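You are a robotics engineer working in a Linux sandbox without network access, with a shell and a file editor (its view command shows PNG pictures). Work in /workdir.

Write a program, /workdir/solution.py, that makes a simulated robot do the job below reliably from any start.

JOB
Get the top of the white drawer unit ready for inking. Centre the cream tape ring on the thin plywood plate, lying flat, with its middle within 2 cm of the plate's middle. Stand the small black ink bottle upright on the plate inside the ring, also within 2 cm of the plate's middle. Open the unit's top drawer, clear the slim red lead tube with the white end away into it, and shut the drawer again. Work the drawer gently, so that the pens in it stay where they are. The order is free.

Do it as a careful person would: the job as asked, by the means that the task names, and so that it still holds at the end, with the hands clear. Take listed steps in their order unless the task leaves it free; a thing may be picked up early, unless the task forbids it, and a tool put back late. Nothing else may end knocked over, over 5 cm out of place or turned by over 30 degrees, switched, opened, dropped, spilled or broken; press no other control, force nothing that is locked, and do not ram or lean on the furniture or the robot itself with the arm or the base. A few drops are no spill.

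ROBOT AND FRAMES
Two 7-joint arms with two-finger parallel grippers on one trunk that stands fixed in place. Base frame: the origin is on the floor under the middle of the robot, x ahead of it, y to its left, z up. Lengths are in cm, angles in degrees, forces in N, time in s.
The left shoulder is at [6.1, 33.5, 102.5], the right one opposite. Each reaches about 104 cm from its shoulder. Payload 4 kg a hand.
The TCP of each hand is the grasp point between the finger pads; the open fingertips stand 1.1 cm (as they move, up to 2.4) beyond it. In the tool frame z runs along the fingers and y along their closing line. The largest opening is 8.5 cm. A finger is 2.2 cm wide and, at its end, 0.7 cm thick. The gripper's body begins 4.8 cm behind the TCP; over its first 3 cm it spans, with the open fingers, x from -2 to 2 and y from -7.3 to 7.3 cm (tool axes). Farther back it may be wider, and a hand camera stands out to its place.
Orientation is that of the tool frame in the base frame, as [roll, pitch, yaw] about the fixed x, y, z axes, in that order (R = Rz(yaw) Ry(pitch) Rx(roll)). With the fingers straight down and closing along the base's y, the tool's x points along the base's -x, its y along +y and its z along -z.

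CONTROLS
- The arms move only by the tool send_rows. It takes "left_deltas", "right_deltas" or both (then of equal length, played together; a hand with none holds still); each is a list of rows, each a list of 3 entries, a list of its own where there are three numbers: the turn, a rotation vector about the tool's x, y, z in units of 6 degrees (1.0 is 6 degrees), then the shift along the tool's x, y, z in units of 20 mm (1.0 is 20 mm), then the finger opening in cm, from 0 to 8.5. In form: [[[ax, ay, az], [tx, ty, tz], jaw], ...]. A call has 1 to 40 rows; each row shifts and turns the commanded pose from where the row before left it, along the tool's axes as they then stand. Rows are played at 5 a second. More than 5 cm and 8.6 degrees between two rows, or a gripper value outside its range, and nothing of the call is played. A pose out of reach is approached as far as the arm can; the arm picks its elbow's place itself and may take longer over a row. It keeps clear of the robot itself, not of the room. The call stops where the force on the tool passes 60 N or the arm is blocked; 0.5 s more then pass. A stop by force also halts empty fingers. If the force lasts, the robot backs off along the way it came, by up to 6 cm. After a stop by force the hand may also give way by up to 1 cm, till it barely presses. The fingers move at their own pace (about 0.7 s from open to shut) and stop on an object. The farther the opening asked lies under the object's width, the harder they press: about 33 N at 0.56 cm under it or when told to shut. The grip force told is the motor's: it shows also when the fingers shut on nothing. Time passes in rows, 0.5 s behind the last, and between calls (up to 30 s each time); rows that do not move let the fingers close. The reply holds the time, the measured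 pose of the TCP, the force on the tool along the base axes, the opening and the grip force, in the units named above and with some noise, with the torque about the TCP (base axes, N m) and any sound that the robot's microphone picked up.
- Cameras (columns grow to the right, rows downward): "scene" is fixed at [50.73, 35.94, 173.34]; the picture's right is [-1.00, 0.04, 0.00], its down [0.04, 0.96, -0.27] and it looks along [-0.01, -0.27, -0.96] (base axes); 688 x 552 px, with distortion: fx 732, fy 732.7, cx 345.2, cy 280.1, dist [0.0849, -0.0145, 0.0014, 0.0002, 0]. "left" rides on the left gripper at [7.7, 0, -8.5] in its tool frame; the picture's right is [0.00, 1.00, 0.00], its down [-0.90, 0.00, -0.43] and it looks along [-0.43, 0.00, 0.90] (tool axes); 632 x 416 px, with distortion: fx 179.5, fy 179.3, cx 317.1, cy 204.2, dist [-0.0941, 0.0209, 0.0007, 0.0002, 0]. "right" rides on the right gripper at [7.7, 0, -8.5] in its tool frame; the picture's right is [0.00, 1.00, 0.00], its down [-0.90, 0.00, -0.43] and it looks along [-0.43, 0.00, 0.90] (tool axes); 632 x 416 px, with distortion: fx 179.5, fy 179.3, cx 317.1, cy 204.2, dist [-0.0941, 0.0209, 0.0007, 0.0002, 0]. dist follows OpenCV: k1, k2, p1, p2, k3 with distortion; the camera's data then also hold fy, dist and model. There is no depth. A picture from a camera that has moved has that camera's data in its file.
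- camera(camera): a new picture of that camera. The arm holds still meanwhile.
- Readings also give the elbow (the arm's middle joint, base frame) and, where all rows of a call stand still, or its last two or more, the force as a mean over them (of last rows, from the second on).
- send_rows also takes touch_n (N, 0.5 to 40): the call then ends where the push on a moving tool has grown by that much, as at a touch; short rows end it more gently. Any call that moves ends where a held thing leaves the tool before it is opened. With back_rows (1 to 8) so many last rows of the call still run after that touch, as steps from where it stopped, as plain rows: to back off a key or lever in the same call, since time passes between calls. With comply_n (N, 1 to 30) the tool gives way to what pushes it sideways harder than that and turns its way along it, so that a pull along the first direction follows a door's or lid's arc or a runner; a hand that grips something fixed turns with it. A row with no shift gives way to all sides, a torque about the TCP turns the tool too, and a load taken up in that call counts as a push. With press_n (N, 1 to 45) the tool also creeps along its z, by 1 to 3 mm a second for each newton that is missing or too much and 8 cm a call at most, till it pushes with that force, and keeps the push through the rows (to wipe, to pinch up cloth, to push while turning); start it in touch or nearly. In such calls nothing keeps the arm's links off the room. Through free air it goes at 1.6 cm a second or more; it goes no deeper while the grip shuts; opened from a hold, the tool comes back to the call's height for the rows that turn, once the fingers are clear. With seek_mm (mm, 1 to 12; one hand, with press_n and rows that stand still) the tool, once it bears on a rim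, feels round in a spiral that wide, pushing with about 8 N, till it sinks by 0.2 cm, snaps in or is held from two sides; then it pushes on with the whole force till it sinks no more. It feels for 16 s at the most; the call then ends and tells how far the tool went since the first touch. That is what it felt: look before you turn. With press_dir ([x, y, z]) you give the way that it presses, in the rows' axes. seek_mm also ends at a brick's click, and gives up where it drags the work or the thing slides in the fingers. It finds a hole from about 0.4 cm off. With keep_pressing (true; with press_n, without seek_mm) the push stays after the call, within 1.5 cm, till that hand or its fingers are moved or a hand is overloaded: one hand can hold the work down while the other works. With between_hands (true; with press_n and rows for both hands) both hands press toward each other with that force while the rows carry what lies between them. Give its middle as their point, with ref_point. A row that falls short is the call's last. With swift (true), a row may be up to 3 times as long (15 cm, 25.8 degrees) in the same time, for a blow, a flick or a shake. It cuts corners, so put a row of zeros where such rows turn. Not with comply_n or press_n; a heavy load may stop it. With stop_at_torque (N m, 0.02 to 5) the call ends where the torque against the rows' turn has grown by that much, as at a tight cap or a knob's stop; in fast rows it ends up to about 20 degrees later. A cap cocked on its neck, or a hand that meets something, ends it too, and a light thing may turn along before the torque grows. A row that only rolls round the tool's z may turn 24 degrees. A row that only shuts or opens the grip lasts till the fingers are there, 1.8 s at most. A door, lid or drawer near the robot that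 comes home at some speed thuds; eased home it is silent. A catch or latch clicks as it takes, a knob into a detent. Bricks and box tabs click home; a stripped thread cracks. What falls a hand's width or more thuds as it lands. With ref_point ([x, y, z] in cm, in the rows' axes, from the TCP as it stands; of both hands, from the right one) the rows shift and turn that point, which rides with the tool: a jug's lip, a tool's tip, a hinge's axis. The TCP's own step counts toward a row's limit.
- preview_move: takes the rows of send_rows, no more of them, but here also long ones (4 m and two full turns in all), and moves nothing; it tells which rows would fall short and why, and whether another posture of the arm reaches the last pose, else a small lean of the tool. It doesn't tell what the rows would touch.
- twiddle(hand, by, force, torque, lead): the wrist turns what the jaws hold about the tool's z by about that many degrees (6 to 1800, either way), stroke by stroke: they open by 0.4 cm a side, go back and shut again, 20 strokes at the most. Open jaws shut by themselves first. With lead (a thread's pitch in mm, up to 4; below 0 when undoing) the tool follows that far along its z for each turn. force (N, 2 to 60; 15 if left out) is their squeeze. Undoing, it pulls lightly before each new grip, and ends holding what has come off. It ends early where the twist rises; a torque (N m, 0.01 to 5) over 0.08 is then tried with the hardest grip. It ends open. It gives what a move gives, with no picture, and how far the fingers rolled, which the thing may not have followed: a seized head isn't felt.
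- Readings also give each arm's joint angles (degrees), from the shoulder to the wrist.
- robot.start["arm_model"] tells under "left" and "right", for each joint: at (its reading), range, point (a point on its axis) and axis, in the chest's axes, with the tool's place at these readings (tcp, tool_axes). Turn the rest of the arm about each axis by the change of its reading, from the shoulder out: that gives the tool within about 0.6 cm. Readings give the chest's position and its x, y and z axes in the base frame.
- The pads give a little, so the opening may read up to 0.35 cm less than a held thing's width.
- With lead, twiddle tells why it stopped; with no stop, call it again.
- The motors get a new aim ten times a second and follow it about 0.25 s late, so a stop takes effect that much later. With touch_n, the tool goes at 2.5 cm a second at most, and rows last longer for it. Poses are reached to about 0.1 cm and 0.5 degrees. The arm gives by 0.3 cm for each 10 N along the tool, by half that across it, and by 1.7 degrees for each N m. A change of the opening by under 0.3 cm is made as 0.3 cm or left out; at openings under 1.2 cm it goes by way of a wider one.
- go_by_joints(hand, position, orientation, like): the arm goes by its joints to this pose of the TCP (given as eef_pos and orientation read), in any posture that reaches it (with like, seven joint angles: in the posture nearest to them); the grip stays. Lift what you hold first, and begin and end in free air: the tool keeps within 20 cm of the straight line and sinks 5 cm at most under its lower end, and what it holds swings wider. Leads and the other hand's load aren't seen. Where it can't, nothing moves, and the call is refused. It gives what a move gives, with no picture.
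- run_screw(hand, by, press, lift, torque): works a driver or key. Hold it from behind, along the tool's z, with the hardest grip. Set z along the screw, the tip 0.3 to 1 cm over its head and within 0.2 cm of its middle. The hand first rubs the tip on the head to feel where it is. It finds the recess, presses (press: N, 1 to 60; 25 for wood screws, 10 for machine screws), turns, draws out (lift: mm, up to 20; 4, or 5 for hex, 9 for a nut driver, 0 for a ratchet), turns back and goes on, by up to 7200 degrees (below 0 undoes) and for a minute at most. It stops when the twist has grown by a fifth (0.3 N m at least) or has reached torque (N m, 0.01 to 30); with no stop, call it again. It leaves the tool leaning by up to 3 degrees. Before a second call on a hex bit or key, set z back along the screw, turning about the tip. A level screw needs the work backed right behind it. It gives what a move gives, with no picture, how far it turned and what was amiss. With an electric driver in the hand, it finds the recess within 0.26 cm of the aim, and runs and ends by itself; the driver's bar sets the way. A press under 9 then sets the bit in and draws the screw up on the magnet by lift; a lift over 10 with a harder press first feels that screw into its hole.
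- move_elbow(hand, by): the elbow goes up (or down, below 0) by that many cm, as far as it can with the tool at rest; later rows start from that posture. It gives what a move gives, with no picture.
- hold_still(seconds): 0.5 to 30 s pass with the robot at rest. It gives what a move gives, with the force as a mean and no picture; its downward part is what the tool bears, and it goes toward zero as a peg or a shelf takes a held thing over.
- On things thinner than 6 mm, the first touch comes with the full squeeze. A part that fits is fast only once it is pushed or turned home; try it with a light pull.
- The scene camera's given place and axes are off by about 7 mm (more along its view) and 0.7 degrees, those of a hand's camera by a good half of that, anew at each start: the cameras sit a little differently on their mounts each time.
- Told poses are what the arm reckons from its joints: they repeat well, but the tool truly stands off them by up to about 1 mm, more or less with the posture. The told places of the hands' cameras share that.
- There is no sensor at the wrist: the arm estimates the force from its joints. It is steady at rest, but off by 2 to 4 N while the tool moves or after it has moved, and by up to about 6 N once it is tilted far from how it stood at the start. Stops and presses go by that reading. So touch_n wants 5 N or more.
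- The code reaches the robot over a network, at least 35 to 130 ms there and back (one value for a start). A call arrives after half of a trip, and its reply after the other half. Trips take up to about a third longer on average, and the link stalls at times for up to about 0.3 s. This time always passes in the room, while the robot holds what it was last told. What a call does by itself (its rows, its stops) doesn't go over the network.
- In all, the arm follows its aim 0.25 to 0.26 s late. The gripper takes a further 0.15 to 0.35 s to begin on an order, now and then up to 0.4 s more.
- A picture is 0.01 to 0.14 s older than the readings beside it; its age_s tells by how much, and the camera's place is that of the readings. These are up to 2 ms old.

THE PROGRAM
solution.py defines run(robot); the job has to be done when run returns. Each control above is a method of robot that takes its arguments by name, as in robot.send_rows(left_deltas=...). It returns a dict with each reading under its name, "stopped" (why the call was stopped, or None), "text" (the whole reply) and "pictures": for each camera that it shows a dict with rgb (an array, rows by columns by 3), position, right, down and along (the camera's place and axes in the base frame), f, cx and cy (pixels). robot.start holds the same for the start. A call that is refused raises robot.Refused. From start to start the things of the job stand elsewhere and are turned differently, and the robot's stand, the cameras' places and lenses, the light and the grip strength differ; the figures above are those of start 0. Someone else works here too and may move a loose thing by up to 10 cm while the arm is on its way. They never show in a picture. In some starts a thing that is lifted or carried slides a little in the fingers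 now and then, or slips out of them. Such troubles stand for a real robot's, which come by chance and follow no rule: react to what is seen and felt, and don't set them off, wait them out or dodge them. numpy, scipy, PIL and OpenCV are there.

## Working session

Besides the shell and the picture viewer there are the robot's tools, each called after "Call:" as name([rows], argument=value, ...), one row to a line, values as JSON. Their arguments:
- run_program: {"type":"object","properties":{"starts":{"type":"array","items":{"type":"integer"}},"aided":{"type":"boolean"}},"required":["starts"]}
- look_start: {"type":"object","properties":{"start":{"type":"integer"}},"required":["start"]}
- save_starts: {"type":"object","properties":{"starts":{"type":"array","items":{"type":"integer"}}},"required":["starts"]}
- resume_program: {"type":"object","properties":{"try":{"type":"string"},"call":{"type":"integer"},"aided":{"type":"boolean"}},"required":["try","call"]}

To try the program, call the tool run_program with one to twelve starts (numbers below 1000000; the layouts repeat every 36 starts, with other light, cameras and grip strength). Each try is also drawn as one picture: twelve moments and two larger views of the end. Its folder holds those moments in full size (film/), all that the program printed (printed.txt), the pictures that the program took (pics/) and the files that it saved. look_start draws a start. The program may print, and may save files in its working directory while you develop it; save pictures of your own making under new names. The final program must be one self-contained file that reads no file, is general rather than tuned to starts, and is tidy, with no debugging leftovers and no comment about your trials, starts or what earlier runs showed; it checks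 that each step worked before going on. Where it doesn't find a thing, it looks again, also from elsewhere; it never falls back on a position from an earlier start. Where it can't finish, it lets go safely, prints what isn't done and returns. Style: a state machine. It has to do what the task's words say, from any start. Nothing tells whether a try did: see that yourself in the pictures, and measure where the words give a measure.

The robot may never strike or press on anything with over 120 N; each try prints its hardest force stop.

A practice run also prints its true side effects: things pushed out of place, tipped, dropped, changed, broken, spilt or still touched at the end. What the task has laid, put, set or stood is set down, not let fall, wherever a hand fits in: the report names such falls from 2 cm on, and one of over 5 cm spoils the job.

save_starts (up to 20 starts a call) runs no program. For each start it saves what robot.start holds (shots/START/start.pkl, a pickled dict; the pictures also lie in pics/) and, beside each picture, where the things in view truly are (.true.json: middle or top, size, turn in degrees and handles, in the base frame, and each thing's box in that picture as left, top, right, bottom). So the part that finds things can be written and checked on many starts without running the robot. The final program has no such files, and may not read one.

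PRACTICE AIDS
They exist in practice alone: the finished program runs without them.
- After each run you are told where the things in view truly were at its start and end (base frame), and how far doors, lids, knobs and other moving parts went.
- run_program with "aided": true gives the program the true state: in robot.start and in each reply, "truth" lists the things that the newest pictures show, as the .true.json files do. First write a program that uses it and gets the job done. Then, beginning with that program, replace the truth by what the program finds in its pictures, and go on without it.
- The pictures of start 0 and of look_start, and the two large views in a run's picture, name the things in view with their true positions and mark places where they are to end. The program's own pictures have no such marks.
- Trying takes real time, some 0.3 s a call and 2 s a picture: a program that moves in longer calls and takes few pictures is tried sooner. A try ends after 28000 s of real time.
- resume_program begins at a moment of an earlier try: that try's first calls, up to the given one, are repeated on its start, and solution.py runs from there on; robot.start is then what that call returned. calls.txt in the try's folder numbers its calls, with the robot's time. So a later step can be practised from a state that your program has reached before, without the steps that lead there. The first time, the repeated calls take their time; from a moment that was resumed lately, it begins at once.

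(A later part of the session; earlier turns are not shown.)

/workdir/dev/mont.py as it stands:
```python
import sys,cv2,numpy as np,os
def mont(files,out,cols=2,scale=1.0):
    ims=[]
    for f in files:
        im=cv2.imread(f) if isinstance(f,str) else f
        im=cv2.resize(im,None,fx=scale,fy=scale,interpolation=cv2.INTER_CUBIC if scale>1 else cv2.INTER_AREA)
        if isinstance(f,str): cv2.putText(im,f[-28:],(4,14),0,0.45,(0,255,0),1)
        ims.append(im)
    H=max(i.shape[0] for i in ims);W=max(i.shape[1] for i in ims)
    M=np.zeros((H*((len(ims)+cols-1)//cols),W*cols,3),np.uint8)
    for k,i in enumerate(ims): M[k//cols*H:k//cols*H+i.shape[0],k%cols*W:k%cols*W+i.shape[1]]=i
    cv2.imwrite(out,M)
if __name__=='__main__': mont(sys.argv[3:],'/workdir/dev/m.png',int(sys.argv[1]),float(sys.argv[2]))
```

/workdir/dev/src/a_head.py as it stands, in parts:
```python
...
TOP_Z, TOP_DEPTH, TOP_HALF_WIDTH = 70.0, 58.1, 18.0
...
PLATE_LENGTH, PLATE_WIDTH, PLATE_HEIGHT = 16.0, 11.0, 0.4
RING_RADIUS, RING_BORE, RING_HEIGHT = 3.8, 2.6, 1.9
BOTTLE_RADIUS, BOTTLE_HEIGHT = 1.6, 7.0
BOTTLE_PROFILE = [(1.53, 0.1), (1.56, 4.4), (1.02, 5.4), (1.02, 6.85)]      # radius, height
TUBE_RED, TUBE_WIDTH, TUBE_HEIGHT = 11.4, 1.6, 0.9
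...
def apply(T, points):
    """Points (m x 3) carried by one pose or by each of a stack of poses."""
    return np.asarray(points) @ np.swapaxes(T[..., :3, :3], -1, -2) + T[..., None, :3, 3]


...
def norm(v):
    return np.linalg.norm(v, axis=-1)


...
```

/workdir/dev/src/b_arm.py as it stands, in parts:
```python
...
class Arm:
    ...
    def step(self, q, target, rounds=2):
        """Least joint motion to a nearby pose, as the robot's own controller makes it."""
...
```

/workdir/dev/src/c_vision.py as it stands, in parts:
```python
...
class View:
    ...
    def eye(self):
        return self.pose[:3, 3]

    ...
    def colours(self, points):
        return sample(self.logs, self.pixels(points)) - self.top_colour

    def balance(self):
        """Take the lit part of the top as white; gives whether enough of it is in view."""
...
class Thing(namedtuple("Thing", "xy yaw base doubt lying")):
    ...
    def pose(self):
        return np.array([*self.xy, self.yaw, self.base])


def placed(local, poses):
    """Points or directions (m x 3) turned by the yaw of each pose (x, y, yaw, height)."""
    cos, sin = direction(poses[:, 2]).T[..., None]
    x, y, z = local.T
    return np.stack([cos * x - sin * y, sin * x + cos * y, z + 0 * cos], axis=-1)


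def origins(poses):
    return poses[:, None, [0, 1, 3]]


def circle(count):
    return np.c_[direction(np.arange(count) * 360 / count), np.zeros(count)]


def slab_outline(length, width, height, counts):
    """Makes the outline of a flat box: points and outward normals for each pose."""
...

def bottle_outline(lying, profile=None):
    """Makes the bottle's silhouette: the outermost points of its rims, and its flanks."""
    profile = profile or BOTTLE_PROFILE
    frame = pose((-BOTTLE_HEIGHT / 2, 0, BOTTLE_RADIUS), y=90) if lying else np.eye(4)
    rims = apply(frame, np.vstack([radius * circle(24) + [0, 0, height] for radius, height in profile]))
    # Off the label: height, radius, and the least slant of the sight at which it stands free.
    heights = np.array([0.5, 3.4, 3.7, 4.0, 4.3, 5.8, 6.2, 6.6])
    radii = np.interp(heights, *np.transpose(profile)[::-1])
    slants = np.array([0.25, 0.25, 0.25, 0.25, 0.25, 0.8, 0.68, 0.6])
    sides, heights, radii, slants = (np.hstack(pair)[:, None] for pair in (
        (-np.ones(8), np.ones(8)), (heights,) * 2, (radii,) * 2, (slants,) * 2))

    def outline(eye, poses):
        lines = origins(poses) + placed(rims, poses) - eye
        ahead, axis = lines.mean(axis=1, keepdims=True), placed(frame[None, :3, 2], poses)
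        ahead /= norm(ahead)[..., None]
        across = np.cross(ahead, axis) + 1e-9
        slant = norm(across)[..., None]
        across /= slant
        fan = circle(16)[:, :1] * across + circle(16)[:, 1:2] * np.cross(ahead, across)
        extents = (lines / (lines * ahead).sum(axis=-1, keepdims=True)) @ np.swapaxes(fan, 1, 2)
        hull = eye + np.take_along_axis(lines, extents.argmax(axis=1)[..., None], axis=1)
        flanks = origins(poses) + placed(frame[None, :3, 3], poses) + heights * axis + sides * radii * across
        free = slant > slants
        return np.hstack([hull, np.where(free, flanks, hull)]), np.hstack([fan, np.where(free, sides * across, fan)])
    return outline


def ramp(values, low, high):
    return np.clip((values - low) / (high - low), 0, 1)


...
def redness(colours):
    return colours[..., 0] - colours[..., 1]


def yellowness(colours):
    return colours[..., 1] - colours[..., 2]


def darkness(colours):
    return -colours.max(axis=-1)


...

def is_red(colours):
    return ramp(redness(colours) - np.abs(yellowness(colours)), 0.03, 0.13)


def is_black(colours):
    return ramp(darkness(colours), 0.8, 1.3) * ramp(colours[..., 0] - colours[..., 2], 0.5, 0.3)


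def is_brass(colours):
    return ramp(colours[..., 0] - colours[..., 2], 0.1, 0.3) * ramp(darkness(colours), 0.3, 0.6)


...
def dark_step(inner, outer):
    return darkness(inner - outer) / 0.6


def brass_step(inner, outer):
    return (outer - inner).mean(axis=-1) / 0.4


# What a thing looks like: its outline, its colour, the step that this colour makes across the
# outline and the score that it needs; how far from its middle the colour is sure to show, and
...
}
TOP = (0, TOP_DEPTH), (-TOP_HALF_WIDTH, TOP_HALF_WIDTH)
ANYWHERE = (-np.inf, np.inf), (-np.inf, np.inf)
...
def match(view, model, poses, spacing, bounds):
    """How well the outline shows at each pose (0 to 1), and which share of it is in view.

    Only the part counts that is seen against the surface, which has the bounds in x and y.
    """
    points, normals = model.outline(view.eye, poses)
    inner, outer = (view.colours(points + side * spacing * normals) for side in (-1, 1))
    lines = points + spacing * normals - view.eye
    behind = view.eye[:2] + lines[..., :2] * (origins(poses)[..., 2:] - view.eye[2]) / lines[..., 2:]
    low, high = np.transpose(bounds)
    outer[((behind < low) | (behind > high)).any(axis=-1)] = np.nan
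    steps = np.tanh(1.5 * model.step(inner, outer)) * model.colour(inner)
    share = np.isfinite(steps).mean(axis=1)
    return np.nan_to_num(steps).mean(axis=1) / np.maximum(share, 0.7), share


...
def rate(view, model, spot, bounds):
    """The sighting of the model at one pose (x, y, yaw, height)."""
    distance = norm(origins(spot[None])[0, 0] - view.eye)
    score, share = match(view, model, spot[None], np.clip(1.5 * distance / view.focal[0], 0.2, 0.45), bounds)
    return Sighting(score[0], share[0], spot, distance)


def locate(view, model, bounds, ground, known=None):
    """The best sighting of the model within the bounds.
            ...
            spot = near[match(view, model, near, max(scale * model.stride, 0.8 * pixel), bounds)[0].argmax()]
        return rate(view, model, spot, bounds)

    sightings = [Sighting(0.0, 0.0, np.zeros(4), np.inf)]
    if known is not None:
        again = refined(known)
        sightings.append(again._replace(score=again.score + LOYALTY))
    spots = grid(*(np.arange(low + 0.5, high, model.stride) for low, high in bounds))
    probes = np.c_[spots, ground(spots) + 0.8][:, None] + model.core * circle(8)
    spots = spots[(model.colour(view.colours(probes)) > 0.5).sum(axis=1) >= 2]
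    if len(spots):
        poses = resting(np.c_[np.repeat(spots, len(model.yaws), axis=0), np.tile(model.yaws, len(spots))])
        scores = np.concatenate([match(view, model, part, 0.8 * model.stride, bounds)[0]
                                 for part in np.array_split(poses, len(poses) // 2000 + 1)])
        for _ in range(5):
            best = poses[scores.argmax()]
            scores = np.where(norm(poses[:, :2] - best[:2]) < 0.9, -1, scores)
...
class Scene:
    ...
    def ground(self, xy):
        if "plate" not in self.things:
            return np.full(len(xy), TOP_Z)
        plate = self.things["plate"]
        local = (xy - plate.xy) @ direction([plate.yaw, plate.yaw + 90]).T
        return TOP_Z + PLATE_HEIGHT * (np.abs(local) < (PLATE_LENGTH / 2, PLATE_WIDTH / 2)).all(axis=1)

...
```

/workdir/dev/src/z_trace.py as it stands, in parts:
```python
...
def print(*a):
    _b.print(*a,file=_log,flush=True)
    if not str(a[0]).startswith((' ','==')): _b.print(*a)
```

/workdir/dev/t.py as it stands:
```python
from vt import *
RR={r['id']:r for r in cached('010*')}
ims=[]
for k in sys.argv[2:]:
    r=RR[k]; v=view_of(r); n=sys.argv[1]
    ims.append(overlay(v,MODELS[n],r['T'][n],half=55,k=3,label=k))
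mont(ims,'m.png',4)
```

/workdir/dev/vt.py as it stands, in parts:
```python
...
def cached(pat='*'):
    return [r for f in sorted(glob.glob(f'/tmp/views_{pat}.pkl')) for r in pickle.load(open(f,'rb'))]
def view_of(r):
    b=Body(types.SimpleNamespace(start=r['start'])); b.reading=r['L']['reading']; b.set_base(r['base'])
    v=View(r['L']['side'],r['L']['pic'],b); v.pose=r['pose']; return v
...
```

```bash
cd /workdir/dev; time python td.py ring bottle tube plate
```

```text
== ring 462 good 372 cpu 0.06
  dist 0 28  145 mean [-0.01 -0.04  0.  ] sd [0.12 0.12 0.  ] max [0.29 0.74 0.  ] score [0.48 0.67 0.86] at truth [0.25 0.62]
  dist 28 99  196 mean [-0.01 -0.04  0.  ] sd [0.16 0.13 0.  ] max [0.46 0.4  0.  ] score [0.55 0.75 0.88] at truth [0.55 0.74]
  lowest good [('16/13', 0.48), ('53/14', 0.5), ('16/12', 0.52), ('41/2', 0.55), ('60/9', 0.6)]
  worst good [('3/6', 0.79, 0.96, 1.0), ('10/5', 0.52, 0.8, 0.6), ('47/2', 0.49, 0.94, 1.0), ('48/31', 0.47, 0.75, 1.0), ('37/1', 0.46, 0.85, 1.0)]
  top bad [('66/37', 0.75, 1.0, 1.4), ('66/33', 0.74, 1.0, 1.2), ('66/41', 0.71, 1.0, 1.5), ('3/2', 0.6, 1.0, 1.5), ('31/5', 0.59, 1.0, 5.9), ('37/6', 0.58, 1.0, 1.4)]
  missed [('3/2', 0.6, 0.47), ('1/6', 0.56, 0.52), ('37/2', 0.43, 0.24), ('37/6', 0.58, 0.53), ('37/7', 0.55, 0.54), ('37/18', 0.58, 0.47), ('41/17', 0.42, 0.37), ('41/19', 0.47, 0.47), ('41/24', 0.46, 0.35), ('41/30', 0.42, 0.36)]
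== bottle 462 good 297 cpu 0.08
  dist 0 28  52 mean [ 0.13 -0.01  0.  ] sd [0.25 0.12 0.  ] max [0.78 0.38 0.  ] score [0.4  0.46 0.62] at truth [0.29 0.43]
  dist 28 99  98 mean [0.07 0.05 0.  ] sd [0.17 0.17 0.  ] max [0.46 0.82 0.  ] score [0.33 0.57 0.8 ] at truth [0.16 0.57]
  dist 0 28 in ring 29 mean [-0.03 -0.07  0.  ] sd [0.28 0.21 0.  ] max [0.65 0.75 0.  ] score [0.22 0.38 0.58] at truth [-0.12 -0.05]
  dist 28 99 in ring 38 mean [ 0.11 -0.07  0.  ] sd [0.24 0.13 0.  ] max [0.77 0.34 0.  ] score [0.34 0.56 0.72] at truth [0.32 0.48]
  lowest good [('31/14', 0.22), ('66/2', 0.33), ('37/28', 0.34), ('13/16', 0.34), ('37/26', 0.36)]
  worst good [('47/36', 0.85, 0.73, 1.0), ('37/2', 0.83, 0.4, 1.0), ('43/17', 0.8, 0.42, 1.0), ('27/16', 0.7, 0.59, 1.0), ('1/19', 0.68, 0.39, 1.0)]
  top bad [('55/7', 0.48, 0.7, 1.6), ('45/2', 0.46, 0.7, 2.1), ('55/6', 0.44, 0.8, 1.2), ('42/19', 0.42, 1.0, 1.4), ('1/16', 0.41, 0.8, 2.3), ('45/18', 0.39, 1.0, 1.1)]
  missed [('1/16', 0.41, 0.48), ('1/20', 0.26, 0.55), ('31/21', 0.23, 0.68), ('37/20', 0.25, 0.15), ('37/21', 0.28, 0.71), ('37/27', 0.28, 0.56), ('42/19', 0.42, 0.2), ('42/20', 0.28, 0.58), ('42/24', 0.28, 0.6), ('42/28', 0.28, 0.58)]
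== tube 462 good 141 cpu 0.06
  dist 0 28  62 mean [ 0.05  0.01 -0.04] sd [0.07 0.11 0.33] max [0.25 0.39 0.7 ] score [0.79 0.97 0.99] at truth [-0.33  0.59]
  dist 28 99  63 mean [ 0.07 -0.01  0.01] sd [0.14 0.1  0.38] max [0.74 0.2  1.08] score [0.84 0.95 0.99] at truth [0.58 0.63]
  lowest good [('55/7', 0.79), ('31/12', 0.84), ('0/5', 0.86), ('10/5', 0.88), ('14/5', 0.89)]
  worst good [('0/5', 0.75, 0.86, 1.0), ('42/6', 0.74, 0.81, 0.7), ('29/5', 0.6, 1.0, 0.9), ('3/6', 0.41, 0.97, 1.0), ('41/10', 0.28, 0.97, 1.0)]
  top bad [('66/5', 0.57, 0.7, 1.9), ('47/6', 0.33, 0.5, 1.4), ('41/5', 0.29, 0.6, 1.8), ('41/5', 0.28, 0.6, 1.8), ('48/7', 0.19, 0.2, 2.7), ('37/30', 0.19, 0.4, None)]
  missed []
== plate 462 good 410 cpu 0.16
  dist 0 28  150 mean [-0.01 -0.01 -0.04] sd [0.11 0.11 0.28] max [0.24 0.56 1.05] score [0.67 0.77 0.83] at truth [0.43 0.71]
  dist 28 99  203 mean [ 0.03 -0.   -0.08] sd [0.12 0.11 0.49] max [0.31 0.29 2.48] score [0.7  0.76 0.83] at truth [0.65 0.74]
  lowest good [('1/11', 0.67), ('0/2', 0.7), ('37/13', 0.71), ('41/30', 0.72), ('4/2', 0.72)]
  worst good [('3/6', 0.58, 0.81, 1.0), ('17/5', 0.53, 0.76, 0.6), ('31/5', 0.5, 0.84, 0.7), ('47/2', 0.38, 0.86, 1.0), ('4/11', 0.37, 0.8, 1.0)]
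  top bad [('42/8', 0.4, 0.4, 3.3), ('53/6', 0.33, 0.4, 1.3), ('53/7', 0.23, 0.4, 4.0), ('48/5', 0.1, 0.4, 16.4), ('55/5', 0.09, 0.4, 17.0), ('43/5', 0.08, 0.5, 17.6)]
  missed []
real	1m33.692s
user	3m1.225s
sys	0m1.599s
```

```bash
cd /workdir/dev; python t.py ring 66/37 66/33 3/2 37/6 1/6 37/2 37/18 41/17 41/19 41/24 16/13 53/14 41/2 60/9 3/6 31/5
```

```text
Traceback (most recent call last):
  File "/workdir/dev/t.py", line 5, in <module>
    r=RR[k]; v=view_of(r); n=sys.argv[1]
      ~~^^^
KeyError: '3/2'
```

View /workdir/dev/m.png

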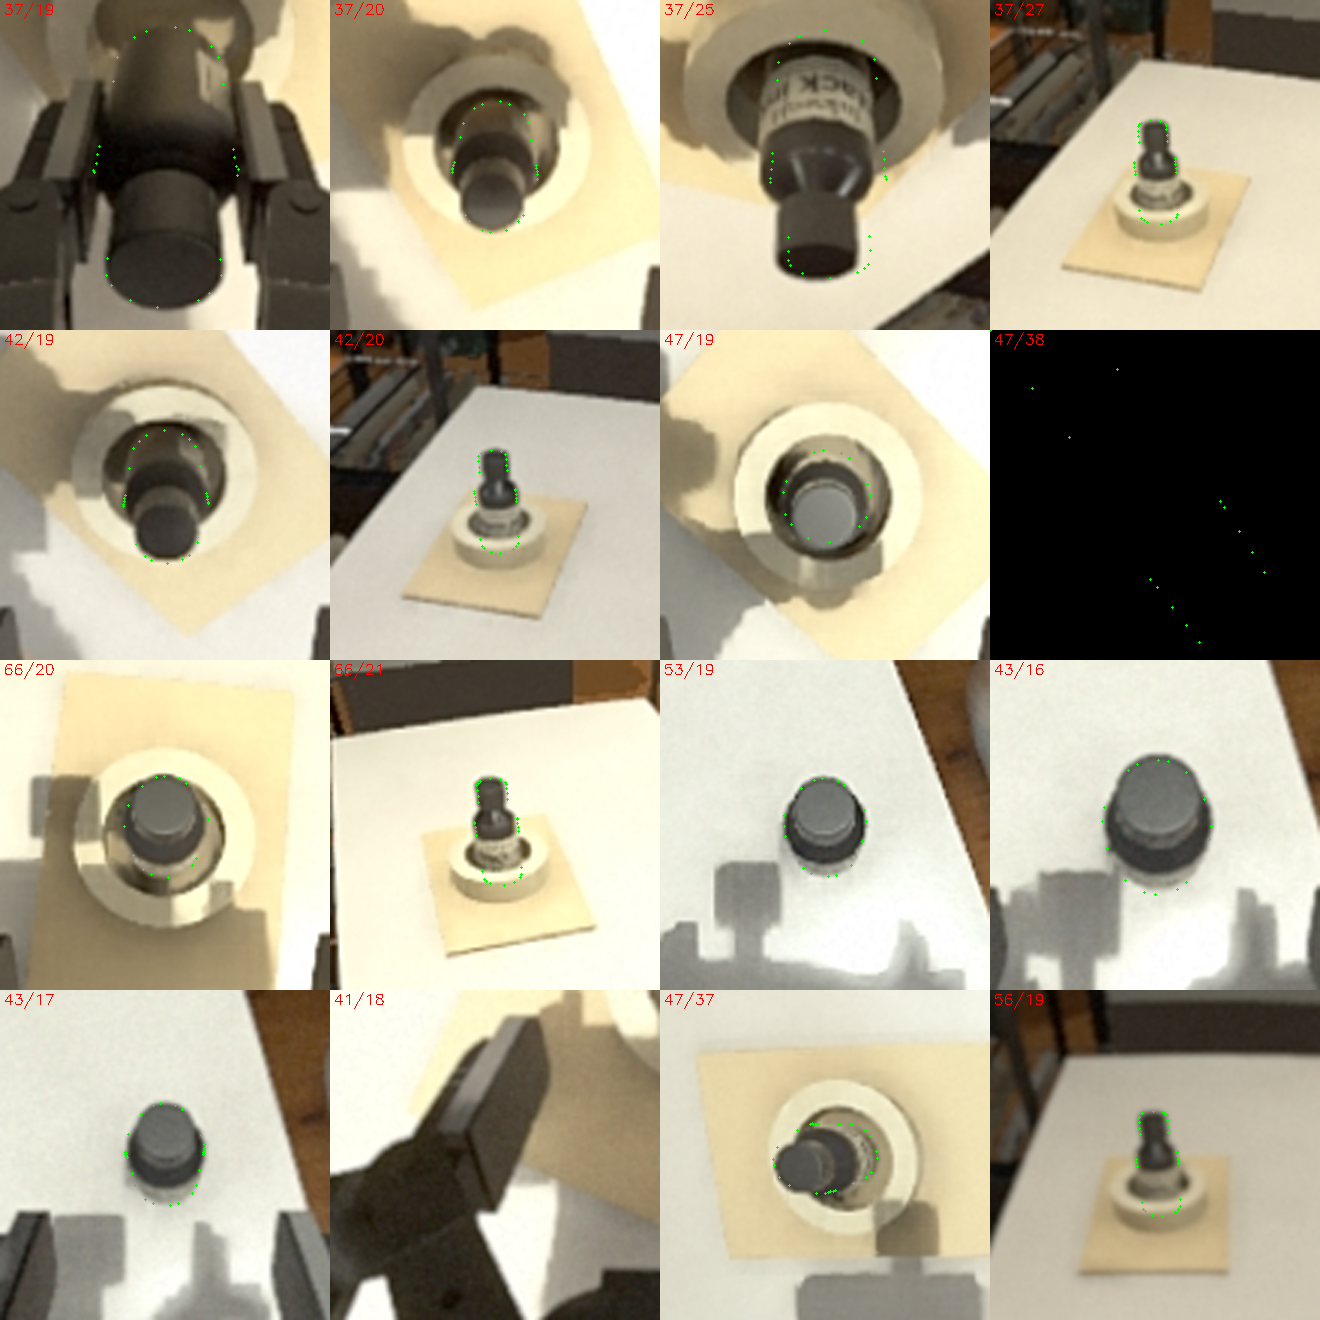

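```bash
cd /workdir/dev; rm -f /tmp/views_009*; sed -i "s/cached('010\*')/cached()/" t.py; python t.py ring 66/37 66/33 3/2 37/6 1/6 37/2 37/18 41/17 41/19 41/24 16/13 53/14 41/2 60/9 3/6 31/5
```

```text
(no output)
```

View /workdir/dev/m.png

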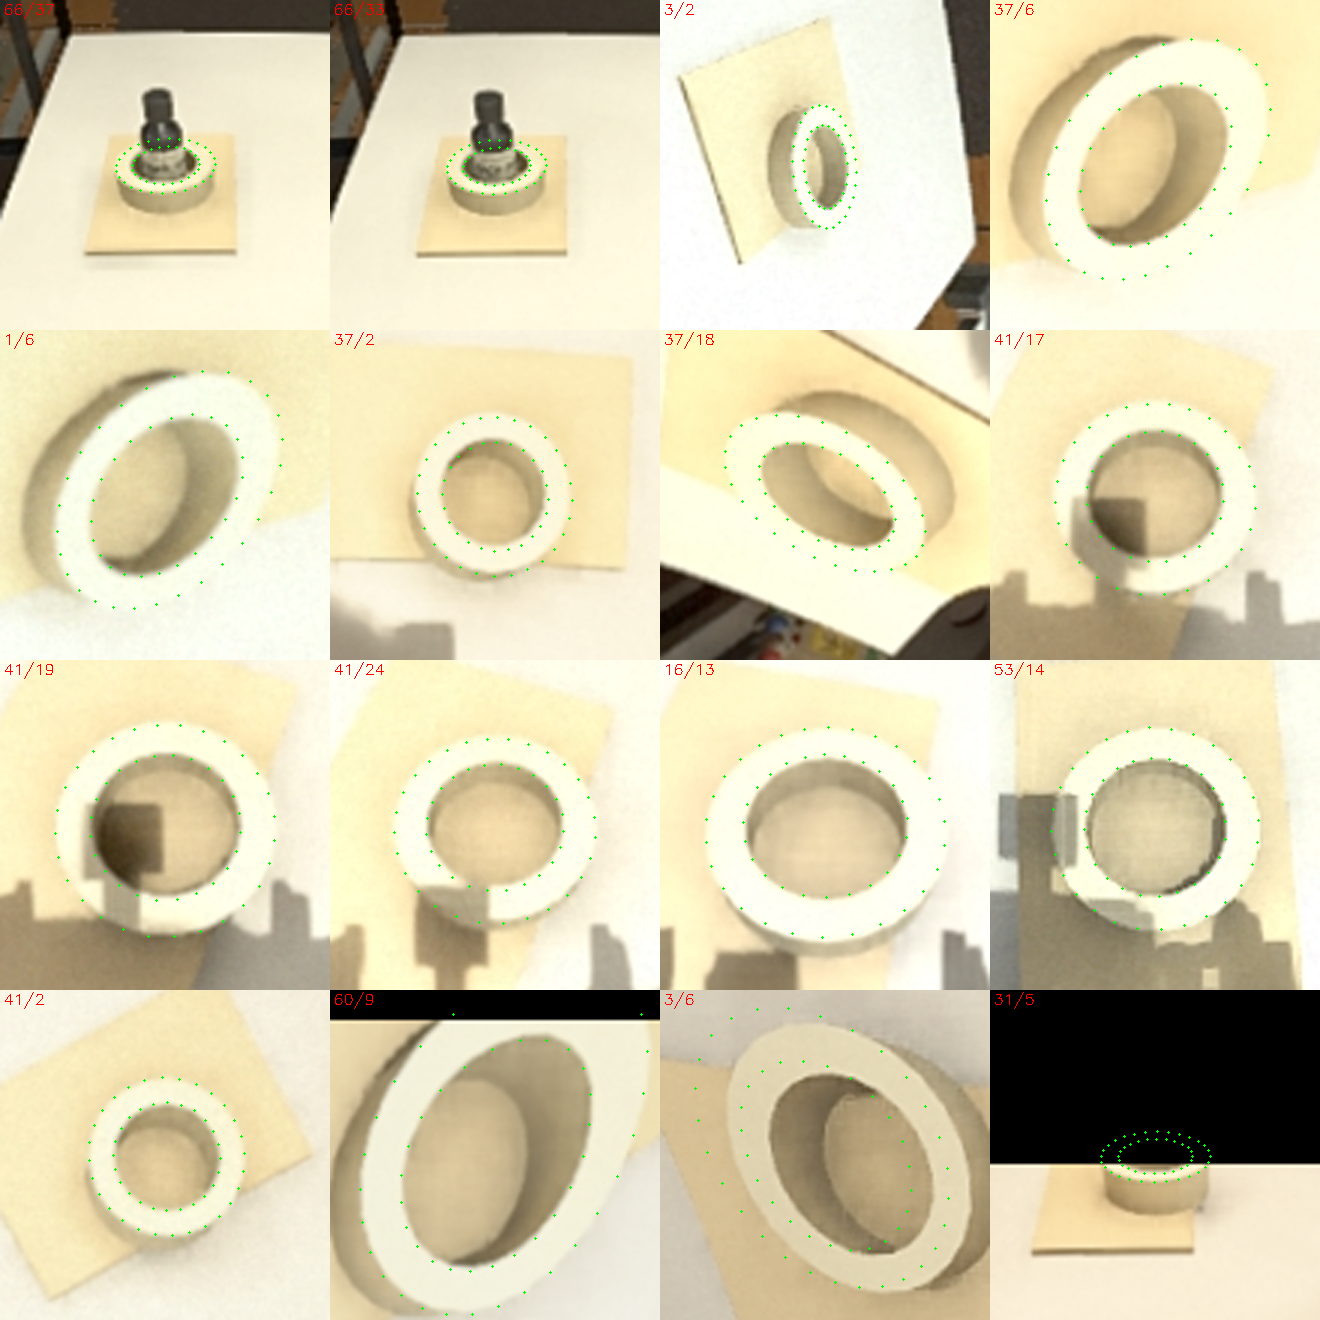

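```bash
cd /workdir/dev; python - <<'E'
p='src/c_vision.py'; s=open(p).read()
a=s.index('def bottle_outline'); b=s.index('def ramp(')
s=s[:a]+'''def bottle_outline(lying, foot):
    """Makes the outline of the bottle from the height foot up: its rims' hull and its flanks."""
    profile = [(BOTTLE_PROFILE[0][0], foot), *BOTTLE_PROFILE[1:]]
    frame = pose((-BOTTLE_HEIGHT / 2, 0, BOTTLE_RADIUS), y=90) if lying else np.eye(4)
    rims = apply(frame, np.vstack([radius * circle(24) + [0, 0, height] for radius, height in profile]))
    # Off the label: height, radius, and the least slant of the sight at which it stands free.
    heights = np.array([foot + 0.3, 3.6, 3.85, 4.1, 4.35, 5.8, 6.2, 6.6])
    radii = np.interp(heights, *np.transpose(profile)[::-1])
    slants = np.array([0.25, 0.25, 0.25, 0.25, 0.25, 0.8, 0.68, 0.6])
    sides, heights, radii, slants = (np.hstack(pair)[:, None] for pair in (
        (-np.ones(8), np.ones(8)), (heights,) * 2, (radii,) * 2, (slants,) * 2))

    def outline(eye, poses):
        lines = origins(poses) + placed(rims, poses) - eye
        ahead, axis = lines.mean(axis=1, keepdims=True), placed(frame[None, :3, 2], poses)
        ahead /= norm(ahead)[..., None]
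        across = np.cross(ahead, axis) + 1e-9
        slant = norm(across)[..., None]
        across /= slant
        fan = circle(16)[:, :1] * across + circle(16)[:, 1:2] * np.cross(ahead, across)
        extents = (lines / (lines * ahead).sum(axis=-1, keepdims=True)) @ np.swapaxes(fan, 1, 2)
        hull = eye + np.take_along_axis(lines, extents.argmax(axis=1)[..., None], axis=1)
        flanks = origins(poses) + placed(frame[None, :3, 3], poses) + heights * axis + sides * radii * across
        free = slant > slants
        return np.hstack([hull, np.where(free, flanks, hull)]), np.hstack([fan, np.where(free, sides * across, fan)])
    return outline


'''+s[b:]
s=s.replace('''def is_red(colours):''','''def is_pale(colours):
    return ramp(darkness(colours), 1.5, 1.1) * ramp(redness(colours), 0.45, 0.3) * ramp(yellowness(colours), -0.12, -0.04)


def is_red(colours):''')
s=s.replace("ramp(darkness(colours), 0.8, 1.3) * ramp(colours","ramp(darkness(colours), 0.45, 0.9) * ramp(colours")
s=s.replace('''    return (outer - inner).mean(axis=-1) / 0.4''','''    return np.abs(outer - inner).mean(axis=-1) / 0.4 - 0.25''')
a=s.index('# What a thing looks like'); b=s.index('TOP = (0, TOP_DEPTH)')
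s=s[:a]+'''# What a thing looks like: the outlines that it may show, its colour, the step that this colour
# makes across them and the score that it needs; a circle (radius, height) on which the colour
# is sure to show, and the grid of places and turns to seek it on.
Model = namedtuple("Model", "outlines colour step least core stride yaws", defaults=[(0, 0), 0, [0]])
MODELS = {
    "plate": Model([slab_outline(PLATE_LENGTH, PLATE_WIDTH, PLATE_HEIGHT, (14, 8))], is_tan, tan_step,
                   0.5, (4.5, PLATE_HEIGHT), 1.0, range(-90, 90, 9)),
    "ring": Model([ring_outline], is_pale, cream_step, 0.55, (3.2, RING_HEIGHT), 0.5),
    "tube": Model([slab_outline(TUBE_RED, TUBE_WIDTH, TUBE_HEIGHT, (12, 3))], is_red, red_step,
                  0.45, (0.6, TUBE_HEIGHT), 0.5, range(-90, 90, 6)),
    "bottle": Model([bottle_outline(False, foot) for foot in (0.1, LABEL_TOP)], is_black, dark_step,
                    0.45, (1.2, 4.4), 0.4),
    "lying bottle": Model([bottle_outline(True, 0.1)], is_black, dark_step,
                          0.55, (1.5, BOTTLE_RADIUS), 0.7, range(-180, 180, 15)),
    "handle": Model([handle_outline], is_brass, brass_step, 0.35),
}
'''+s[b:]
a=s.index('    points, normals = model.outline(view.eye, poses)'); b=s.index('    share = np.isfinite(steps)')
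s=s[:a]+'''    (low, high), steps = np.transpose(bounds), np.nan
    for outline in model.outlines:
        points, normals = outline(view.eye, poses)
        inner, outer = (view.colours(points + side * spacing * normals) for side in (-1, 1))
        lines = points + spacing * normals - view.eye
        behind = view.eye[:2] + lines[..., :2] * (origins(poses)[..., 2:] - view.eye[2]) / lines[..., 2:]
        outer[((behind < low) | (behind > high)).any(axis=-1)] = np.nan
        steps = np.fmax(steps, np.tanh(1.5 * model.step(inner, outer)) * model.colour(inner))
'''+s[b:]
s=s.replace("np.c_[spots, ground(spots) + 0.8][:, None] + model.core * circle(8)","np.c_[spots, ground(spots) + model.core[1]][:, None] + model.core[0] * circle(8)")
open(p,'w').write(s)
p='src/a_head.py'; s=open(p).read()
s=s.replace("BOTTLE_RADIUS, BOTTLE_HEIGHT = 1.6, 7.0","BOTTLE_RADIUS, BOTTLE_HEIGHT, LABEL_TOP = 1.6, 7.0, 3.2")
open(p,'w').write(s)
E
sed -i 's/model.outline(/model.outlines[-1](/' vt.py; time python td.py ring bottle "lying bottle"; cat th.py
```

```text
== ring 456 good 385 cpu 0.12
  dist 0 28  154 mean [ 0.   -0.01  0.  ] sd [0.11 0.11 0.  ] max [0.29 0.74 0.  ] score [0.61 0.82 0.92] at truth [0.26 0.78]
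  dist 28 99  202 mean [ 0.01 -0.02  0.  ] sd [0.13 0.11 0.  ] max [0.39 0.35 0.  ] score [0.74 0.77 0.92] at truth [0.58 0.77]
  lowest good [('37/25', 0.61), ('37/26', 0.61), ('60/19', 0.7), ('1/19', 0.71), ('56/12', 0.72)]
  worst good [('3/6', 0.79, 0.96, 1.0), ('10/5', 0.52, 0.85, 0.6), ('47/2', 0.46, 0.96, 1.0), ('4/16', 0.4, 0.9, 1.0), ('3/10', 0.4, 0.91, 0.8)]
  top bad [('31/5', 0.61, 1.0, 5.8), ('17/5', 0.57, 0.8, 5.9), ('31/15', 0.56, 0.7, 4.4), ('55/5', 0.44, 0.9, 21.8), ('53/7', 0.43, 0.7, 25.4), ('55/23', 0.42, 0.8, 27.3)]
  missed []
== bottle 456 good 301 cpu 0.24
  dist 0 28  54 mean [0.03 0.01 0.  ] sd [0.13 0.08 0.  ] max [0.32 0.21 0.  ] score [0.62 0.88 0.99] at truth [0.7  0.77]
  dist 28 99  98 mean [0.1  0.02 0.  ] sd [0.15 0.19 0.  ] max [0.49 0.84 0.  ] score [0.76 0.96 1.  ] at truth [0.55 0.93]
  dist 0 28 in ring 30 mean [ 0.01 -0.04  0.  ] sd [0.21 0.13 0.  ] max [0.51 0.32 0.  ] score [0.45 0.58 0.78] at truth [-0.25  0.06]
  dist 28 99 in ring 57 mean [ 0.44 -0.07  0.  ] sd [0.22 0.11 0.  ] max [0.75 0.37 0.  ] score [0.59 0.89 0.99] at truth [0.63 0.8 ]
  lowest good [('37/20', 0.45), ('3/13', 0.53), ('56/18', 0.56), ('1/19', 0.58), ('47/19', 0.59)]
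  worst good [('4/13', 0.85, 0.99, 0.8), ('66/33', 0.79, 0.99, 1.0), ('66/41', 0.77, 1.0, 1.0), ('66/21', 0.77, 0.79, 1.0), ('45/19', 0.74, 0.99, 1.0)]
  top bad [('53/27', 1.0, 1.0, 1.0), ('47/24', 1.0, 1.0, 0.9), ('47/20', 1.0, 1.0, 0.9), ('60/26', 0.99, 1.0, 0.9), ('17/6', 0.59, 0.6, 3.7), ('37/14', 0.54, 0.6, 5.0)]
  missed [('13/16', 0.4, -0.1), ('31/14', 0.32, 0.24), ('47/20', 1.0, 0.89), ('47/24', 1.0, 0.9), ('53/27', 1.0, 0.88), ('60/26', 0.99, 0.85)]
== lying bottle 456 good 0 cpu 0.40
  lowest good []
  worst good []
  top bad [('53/35', 1.0, 1.0, 6.7), ('53/31', 1.0, 1.0, 6.8), ('47/32', 1.0, 1.0, 7.8), ('0/5', 1.0, 1.0, 7.8), ('53/23', 1.0, 1.0, 6.7), ('27/5', 1.0, 1.0, 8.4)]
  missed []
from vt import *
RR=cached()
def is_brass(c): return ramp(c[...,0]-c[...,2],0.1,0.3)*ramp(darkness(c),0.3,0.6)
H=Model(handle_outline,is_brass,lambda i,o:(o-i).mean(axis=-1)/0.4,0,0,[0])
def one(i):
    r=RR[i]; v=view_of(r); tr=r['T']['travel']
    if v.eye[0]>-tr+1 or r['held']: return None
    if not v.balance(): v.top_colour=np.log(np.array([205,205,205.]))
    T=np.arange(-1,34,0.05); poses=np.c_[-T,0*T,0*T,0*T+BAR_Z]
    d=norm(v.eye-[-tr-2.7,0,BAR_Z])
    sc,sh=match(v,H,poses,max(0.2,1.2*d/180),((-999,999),(-999,999)))
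    k=sc.argmax(); far=np.where(abs(T-tr)>1.0,sc,-1); near=np.where(abs(T-tr)<=1.0,sc,-1); kn=near.argmax()
    return r['id'],r['L'].get('state','?')[:6],round(d),round(tr,1),'err %.2f sc %.2f sh %.1f | far %.1f %.2f'%(T[kn]-tr,sc[kn],sh[kn],T[far.argmax()],far.max()),(v.eye).round().tolist()
if __name__=='__main__':
    from multiprocessing import Pool
    R=[x for x in Pool(2).map(one,range(len(RR))) if x]
    for lo,hi,nm in ((0,25,'near'),(25,30,'drawer'),(33,99,'front')):
        A=[x for x in R if lo<x[2]<hi and float(x[4].split()[5])>0.65]; E=np.array([[float(x[4].split()[k]) for k in (1,3,9)] for x in A])
        print(nm,len(A),'err mean %.2f sd %.2f max %.2f'%(E[:,0].mean(),E[:,0].std(),abs(E[:,0]).max()),'score',np.percentile(E[:,1],(0,10,50)),'margin',np.percentile(E[:,1]-E[:,2],(0,10,50)).round(2))
        print([(x[0],x[4]) for x in sorted(A,key=lambda x:-abs(float(x[4].split()[1])))[:4]])
        print([(x[0],x[4]) for x in sorted(A,key=lambda x:float(x[4].split()[9])-float(x[4].split()[3]))[::-1][:4]])
real	3m13.064s
user	5m51.305s
sys	0m19.309s
```

```bash
cd /workdir/dev; cat > tb.py <<'E'
"""bottle detector variants"""
from vt import *
import vt
RR=[r for r in cached(os.environ.get('PAT','*'))]
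def lin(c): return np.exp(c.max(axis=-1))
V={'log1.2':lambda i,o:darkness(i-o)/1.2,
   'log1.8':lambda i,o:darkness(i-o)/1.8,
   'rel':lambda i,o:(lin(o)-lin(i))/(0.25+0.5*np.maximum(lin(o),lin(i))),
}
def one(i):
    r=RR[i]; out=[]
    t=r['T'].get('bottle')
    if r['held'] or r['pose'][2,3]<78 or t is None or t[4]>20 or not 69.9<t[3]<70.5: return out
    v=view_of(r)
    if not v.balance(): return out
    ground=lambda xy: TOP_Z+0.4*((abs(xy-[27.2,5])<[8,5.5]).all(axis=1))
    for n,f in V.items():
        m=MODELS['bottle']._replace(step=f); s=locate(v,m,TOP,ground); there=rate(v,m,t[:4],TOP)
        e=s.pose[:2]-t[:2]; h=(t[:2]-v.eye[:2]); h/=norm(h); e=np.array([e@h,e@[-h[1],h[0]]])
        out.append(dict(id=r['id'],n=n,sc=s.score,fshare=s.share,e=e,share=there.share,there=there.score,dist=there.distance,inring=t[3]>70.2))
    return out
if __name__=='__main__':
    from multiprocessing import Pool
    R=sum(Pool(2).map(one,range(len(RR))),[])
    for n in V:
        A=[r for r in R if r['n']==n]; good=[r for r in A if norm(r['e'])<0.9]; bad=[r for r in A if norm(r['e'])>=0.9]
        print('==',n,len(A),len(good))
        for lo,hi,ir in((0,28,0),(28,99,0),(0,28,1),(28,99,1)):
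            G=[r for r in good if lo<r['dist']<hi and r['share']>0.7 and r['inring']==ir]
            E=np.array([r['e'] for r in G]); print('  dist',lo,hi,'in ring'*ir,len(G),'mean',E.mean(0).round(2),'sd',E.std(0).round(2),'max',abs(E).max(0).round(2),'score',np.percentile([r['sc'] for r in G],(0,10,50)).round(2),'at truth',np.percentile([r['there'] for r in G],(0,10)).round(2))
        print('  top bad',[(r['id'],round(float(r['sc']),2),round(float(r['fshare']),1),round(float(norm(r['e'])),1)) for r in sorted(bad,key=lambda r:-r['sc'])[:8]])
        print('  missed',[(r['id'],round(float(r['sc']),2),round(float(r['there']),2)) for r in bad if r['share']>.7][:10])
E
time python tb.py
```

```text
== log1.2 456 308
  dist 0 28  54 mean [ 0.08 -0.01] sd [0.1  0.07] max [0.3  0.22] score [0.53 0.77 0.88] at truth [0.55 0.64]
  dist 28 99  98 mean [0.07 0.01] sd [0.23 0.09] max [0.86 0.28] score [0.67 0.85 0.92] at truth [0.45 0.81]
  dist 0 28 in ring 31 mean [ 0.13 -0.03] sd [0.16 0.13] max [0.51 0.31] score [0.34 0.45 0.63] at truth [-0.2  -0.02]
  dist 28 99 in ring 61 mean [0.43 0.02] sd [0.2  0.12] max [0.77 0.28] score [0.49 0.74 0.92] at truth [0.49 0.74]
  top bad [('17/6', 0.53, 0.6, 3.7), ('17/15', 0.37, 1.0, 20.2), ('17/21', 0.37, 1.0, 20.1), ('29/5', 0.37, 0.6, 4.3), ('16/5', 0.36, 0.6, 4.4), ('55/5', 0.34, 0.6, 5.0), ('43/26', 0.31, 0.6, 5.5), ('48/5', 0.31, 0.6, 4.9)]
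  missed [('31/14', 0.21, 0.18)]
== log1.8 456 307
  dist 0 28  54 mean [ 0.07 -0.01] sd [0.1  0.07] max [0.29 0.23] score [0.44 0.64 0.75] at truth [0.44 0.54]
  dist 28 99  98 mean [0.09 0.01] sd [0.23 0.09] max [0.87 0.28] score [0.55 0.71 0.8 ] at truth [0.36 0.67]
  dist 0 28 in ring 31 mean [0.13 0.  ] sd [0.16 0.2 ] max [0.51 0.83] score [0.24 0.32 0.53] at truth [-0.16 -0.01]
  dist 28 99 in ring 61 mean [0.39 0.03] sd [0.21 0.12] max [0.77 0.27] score [0.38 0.62 0.81] at truth [0.37 0.61]
  top bad [('17/6', 0.44, 0.6, 3.7), ('37/14', 0.38, 0.6, 5.1), ('17/24', 0.31, 1.0, 20.2), ('17/15', 0.31, 1.0, 20.2), ('17/21', 0.3, 1.0, 20.1), ('29/5', 0.3, 0.6, 4.3), ('16/5', 0.29, 0.6, 4.3), ('55/5', 0.27, 0.6, 5.0)]
  missed [('31/14', 0.15, 0.14)]
== rel 456 304
  dist 0 28  54 mean [ 0.08 -0.01] sd [0.1  0.07] max [0.31 0.23] score [0.49 0.7  0.84] at truth [0.51 0.59]
  dist 28 99  97 mean [0.06 0.01] sd [0.22 0.09] max [0.72 0.28] score [0.66 0.8  0.89] at truth [0.43 0.77]
  dist 0 28 in ring 31 mean [ 0.12 -0.04] sd [0.16 0.13] max [0.5  0.33] score [0.37 0.46 0.64] at truth [-0.03  0.11]
  dist 28 99 in ring 59 mean [0.44 0.02] sd [0.2  0.12] max [0.77 0.28] score [0.49 0.73 0.88] at truth [0.53 0.71]
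  top bad [('53/31', 0.9, 1.0, 1.0), ('47/20', 0.89, 1.0, 0.9), ('4/13', 0.88, 0.8, 0.9), ('17/6', 0.52, 0.6, 3.7), ('37/14', 0.43, 0.6, 5.1), ('22/5', 0.4, 0.5, 4.5), ('17/21', 0.38, 1.0, 20.1), ('29/5', 0.37, 0.6, 4.3)]
  missed [('31/14', 0.23, 0.17), ('4/13', 0.88, 0.83), ('47/20', 0.89, 0.77), ('53/31', 0.9, 0.8)]
real	3m7.665s
user	5m49.761s
sys	0m10.837s
```

```bash
cd /workdir/dev; sed -i 's|return darkness(inner - outer) / 0.6|return darkness(inner - outer) / 1.1|' src/c_vision.py; python - <<'E'
s=open('tb.py').read()
a=s.index("V={"); b=s.index("def one")
s=s[:a]+"V={str(h):[bottle_outline(False,f) for f in (0.1,h)] for h in (3.45,3.7)}\n"+s[b:]
s=s.replace("_replace(step=f)","_replace(outlines=f)")
open('tb.py','w').write(s)
s=open('th.py').read()
s=s.replace("def is_brass(c): return ramp(c[...,0]-c[...,2],0.1,0.3)*ramp(darkness(c),0.3,0.6)\n","").replace("H=Model(handle_outline,is_brass,lambda i,o:(o-i).mean(axis=-1)/0.4,0,0,[0])","H=MODELS['handle']")
open('th.py','w').write(s)
E
time python tb.py; python th.py
```

```text
== 3.45 456 308
  dist 0 28  54 mean [ 0.07 -0.01] sd [0.1  0.07] max [0.26 0.22] score [0.57 0.79 0.91] at truth [0.61 0.66]
  dist 28 99  98 mean [0.05 0.01] sd [0.22 0.09] max [0.87 0.28] score [0.69 0.88 0.94] at truth [0.5  0.85]
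  dist 0 28 in ring 31 mean [ 0.13 -0.03] sd [0.15 0.13] max [0.52 0.34] score [0.35 0.45 0.68] at truth [-0.2   0.01]
  dist 28 99 in ring 61 mean [0.25 0.03] sd [0.19 0.11] max [0.77 0.29] score [0.58 0.85 0.96] at truth [0.56 0.83]
  top bad [('17/6', 0.57, 0.6, 3.8), ('22/5', 0.49, 0.5, 4.9), ('29/5', 0.46, 0.6, 4.7), ('16/5', 0.41, 0.6, 4.6), ('48/5', 0.41, 0.6, 5.5), ('17/24', 0.38, 1.0, 20.2), ('17/15', 0.38, 1.0, 20.2), ('17/21', 0.36, 1.0, 20.2)]
  missed [('31/14', 0.23, 0.19)]
== 3.7 456 307
  dist 0 28  54 mean [ 0.06 -0.01] sd [0.11 0.07] max [0.25 0.23] score [0.57 0.81 0.92] at truth [0.63 0.68]
  dist 28 99  98 mean [0.01 0.01] sd [0.21 0.09] max [0.69 0.29] score [0.67 0.88 0.95] at truth [0.54 0.86]
  dist 0 28 in ring 31 mean [ 0.08 -0.03] sd [0.18 0.13] max [0.52 0.31] score [0.35 0.47 0.69] at truth [-0.19  0.04]
  dist 28 99 in ring 61 mean [0.08 0.03] sd [0.18 0.12] max [0.72 0.28] score [0.6  0.89 0.95] at truth [0.57 0.87]
  top bad [('17/6', 0.67, 0.7, 4.1), ('27/2', 0.6, 0.8, 4.6), ('22/5', 0.53, 0.5, 5.2), ('29/5', 0.53, 0.6, 5.0), ('13/5', 0.46, 0.6, 5.1), ('16/5', 0.46, 0.6, 4.9), ('48/5', 0.4, 0.7, 5.9), ('41/14', 0.4, 0.6, 3.3)]
  missed [('31/14', 0.18, 0.19)]
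near 222 err mean -0.34 sd 0.32 max 0.95 score [0.31 0.65 0.79] margin [-0.05  0.12  0.29]
[('22/3', 'err -0.95 sc 0.79 sh 1.0 | far -0.4 0.72'), ('43/34', 'err -0.95 sc 0.74 sh 1.0 | far 4.2 0.40'), ('43/38', 'err -0.95 sc 0.75 sh 1.0 | far 4.3 0.43'), ('48/18', 'err 0.95 sc 0.55 sh 0.9 | far 1.1 0.60')]
[('48/18', 'err 0.95 sc 0.55 sh 0.9 | far 1.1 0.60'), ('22/4', 'err -0.28 sc 0.66 sh 1.0 | far 20.9 0.70'), ('2/4', 'err -0.60 sc 0.70 sh 1.0 | far 20.9 0.70'), ('37/3', 'err -0.75 sc 0.47 sh 1.0 | far 3.7 0.46')]
drawer 18 err mean -0.05 sd 0.09 max 0.23 score [0.42  0.448 0.69 ] margin [0.25 0.27 0.42]
[('37/5', 'err -0.23 sc 0.69 sh 1.0 | far 20.7 0.26'), ('37/9', 'err -0.23 sc 0.68 sh 1.0 | far 20.7 0.25'), ('31/5', 'err -0.16 sc 0.71 sh 0.9 | far 21.0 0.25'), ('47/6', 'err -0.15 sc 0.80 sh 1.0 | far 20.5 0.41')]
[('14/5', 'err -0.06 sc 0.46 sh 0.9 | far 18.8 0.21'), ('56/5', 'err 0.05 sc 0.42 sh 1.0 | far 20.8 0.15'), ('53/5', 'err 0.04 sc 0.48 sh 1.0 | far 20.9 0.21'), ('45/5', 'err -0.04 sc 0.42 sh 1.0 | far 21.3 0.15')]
front 116 err mean -0.03 sd 0.28 max 1.00 score [0.38  0.565 0.76 ] margin [-0.02  0.14  0.33]
[('56/1', 'err -1.00 sc 0.39 sh 1.0 | far -0.5 0.41'), ('56/23', 'err -0.95 sc 0.65 sh 1.0 | far 3.5 0.38'), ('56/19', 'err -0.90 sc 0.66 sh 1.0 | far 3.6 0.38'), ('56/31', 'err -0.85 sc 0.63 sh 1.0 | far 3.6 0.37')]
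[('41/1', 'err 0.00 sc 0.57 sh 1.0 | far -0.7 0.59'), ('37/1', 'err 0.05 sc 0.72 sh 1.0 | far -0.7 0.74'), ('56/1', 'err -1.00 sc 0.39 sh 1.0 | far -0.5 0.41'), ('42/1', 'err 0.00 sc 0.47 sh 1.0 | far 3.5 0.43')]
real	2m7.859s
user	3m59.911s
sys	0m8.911s
```

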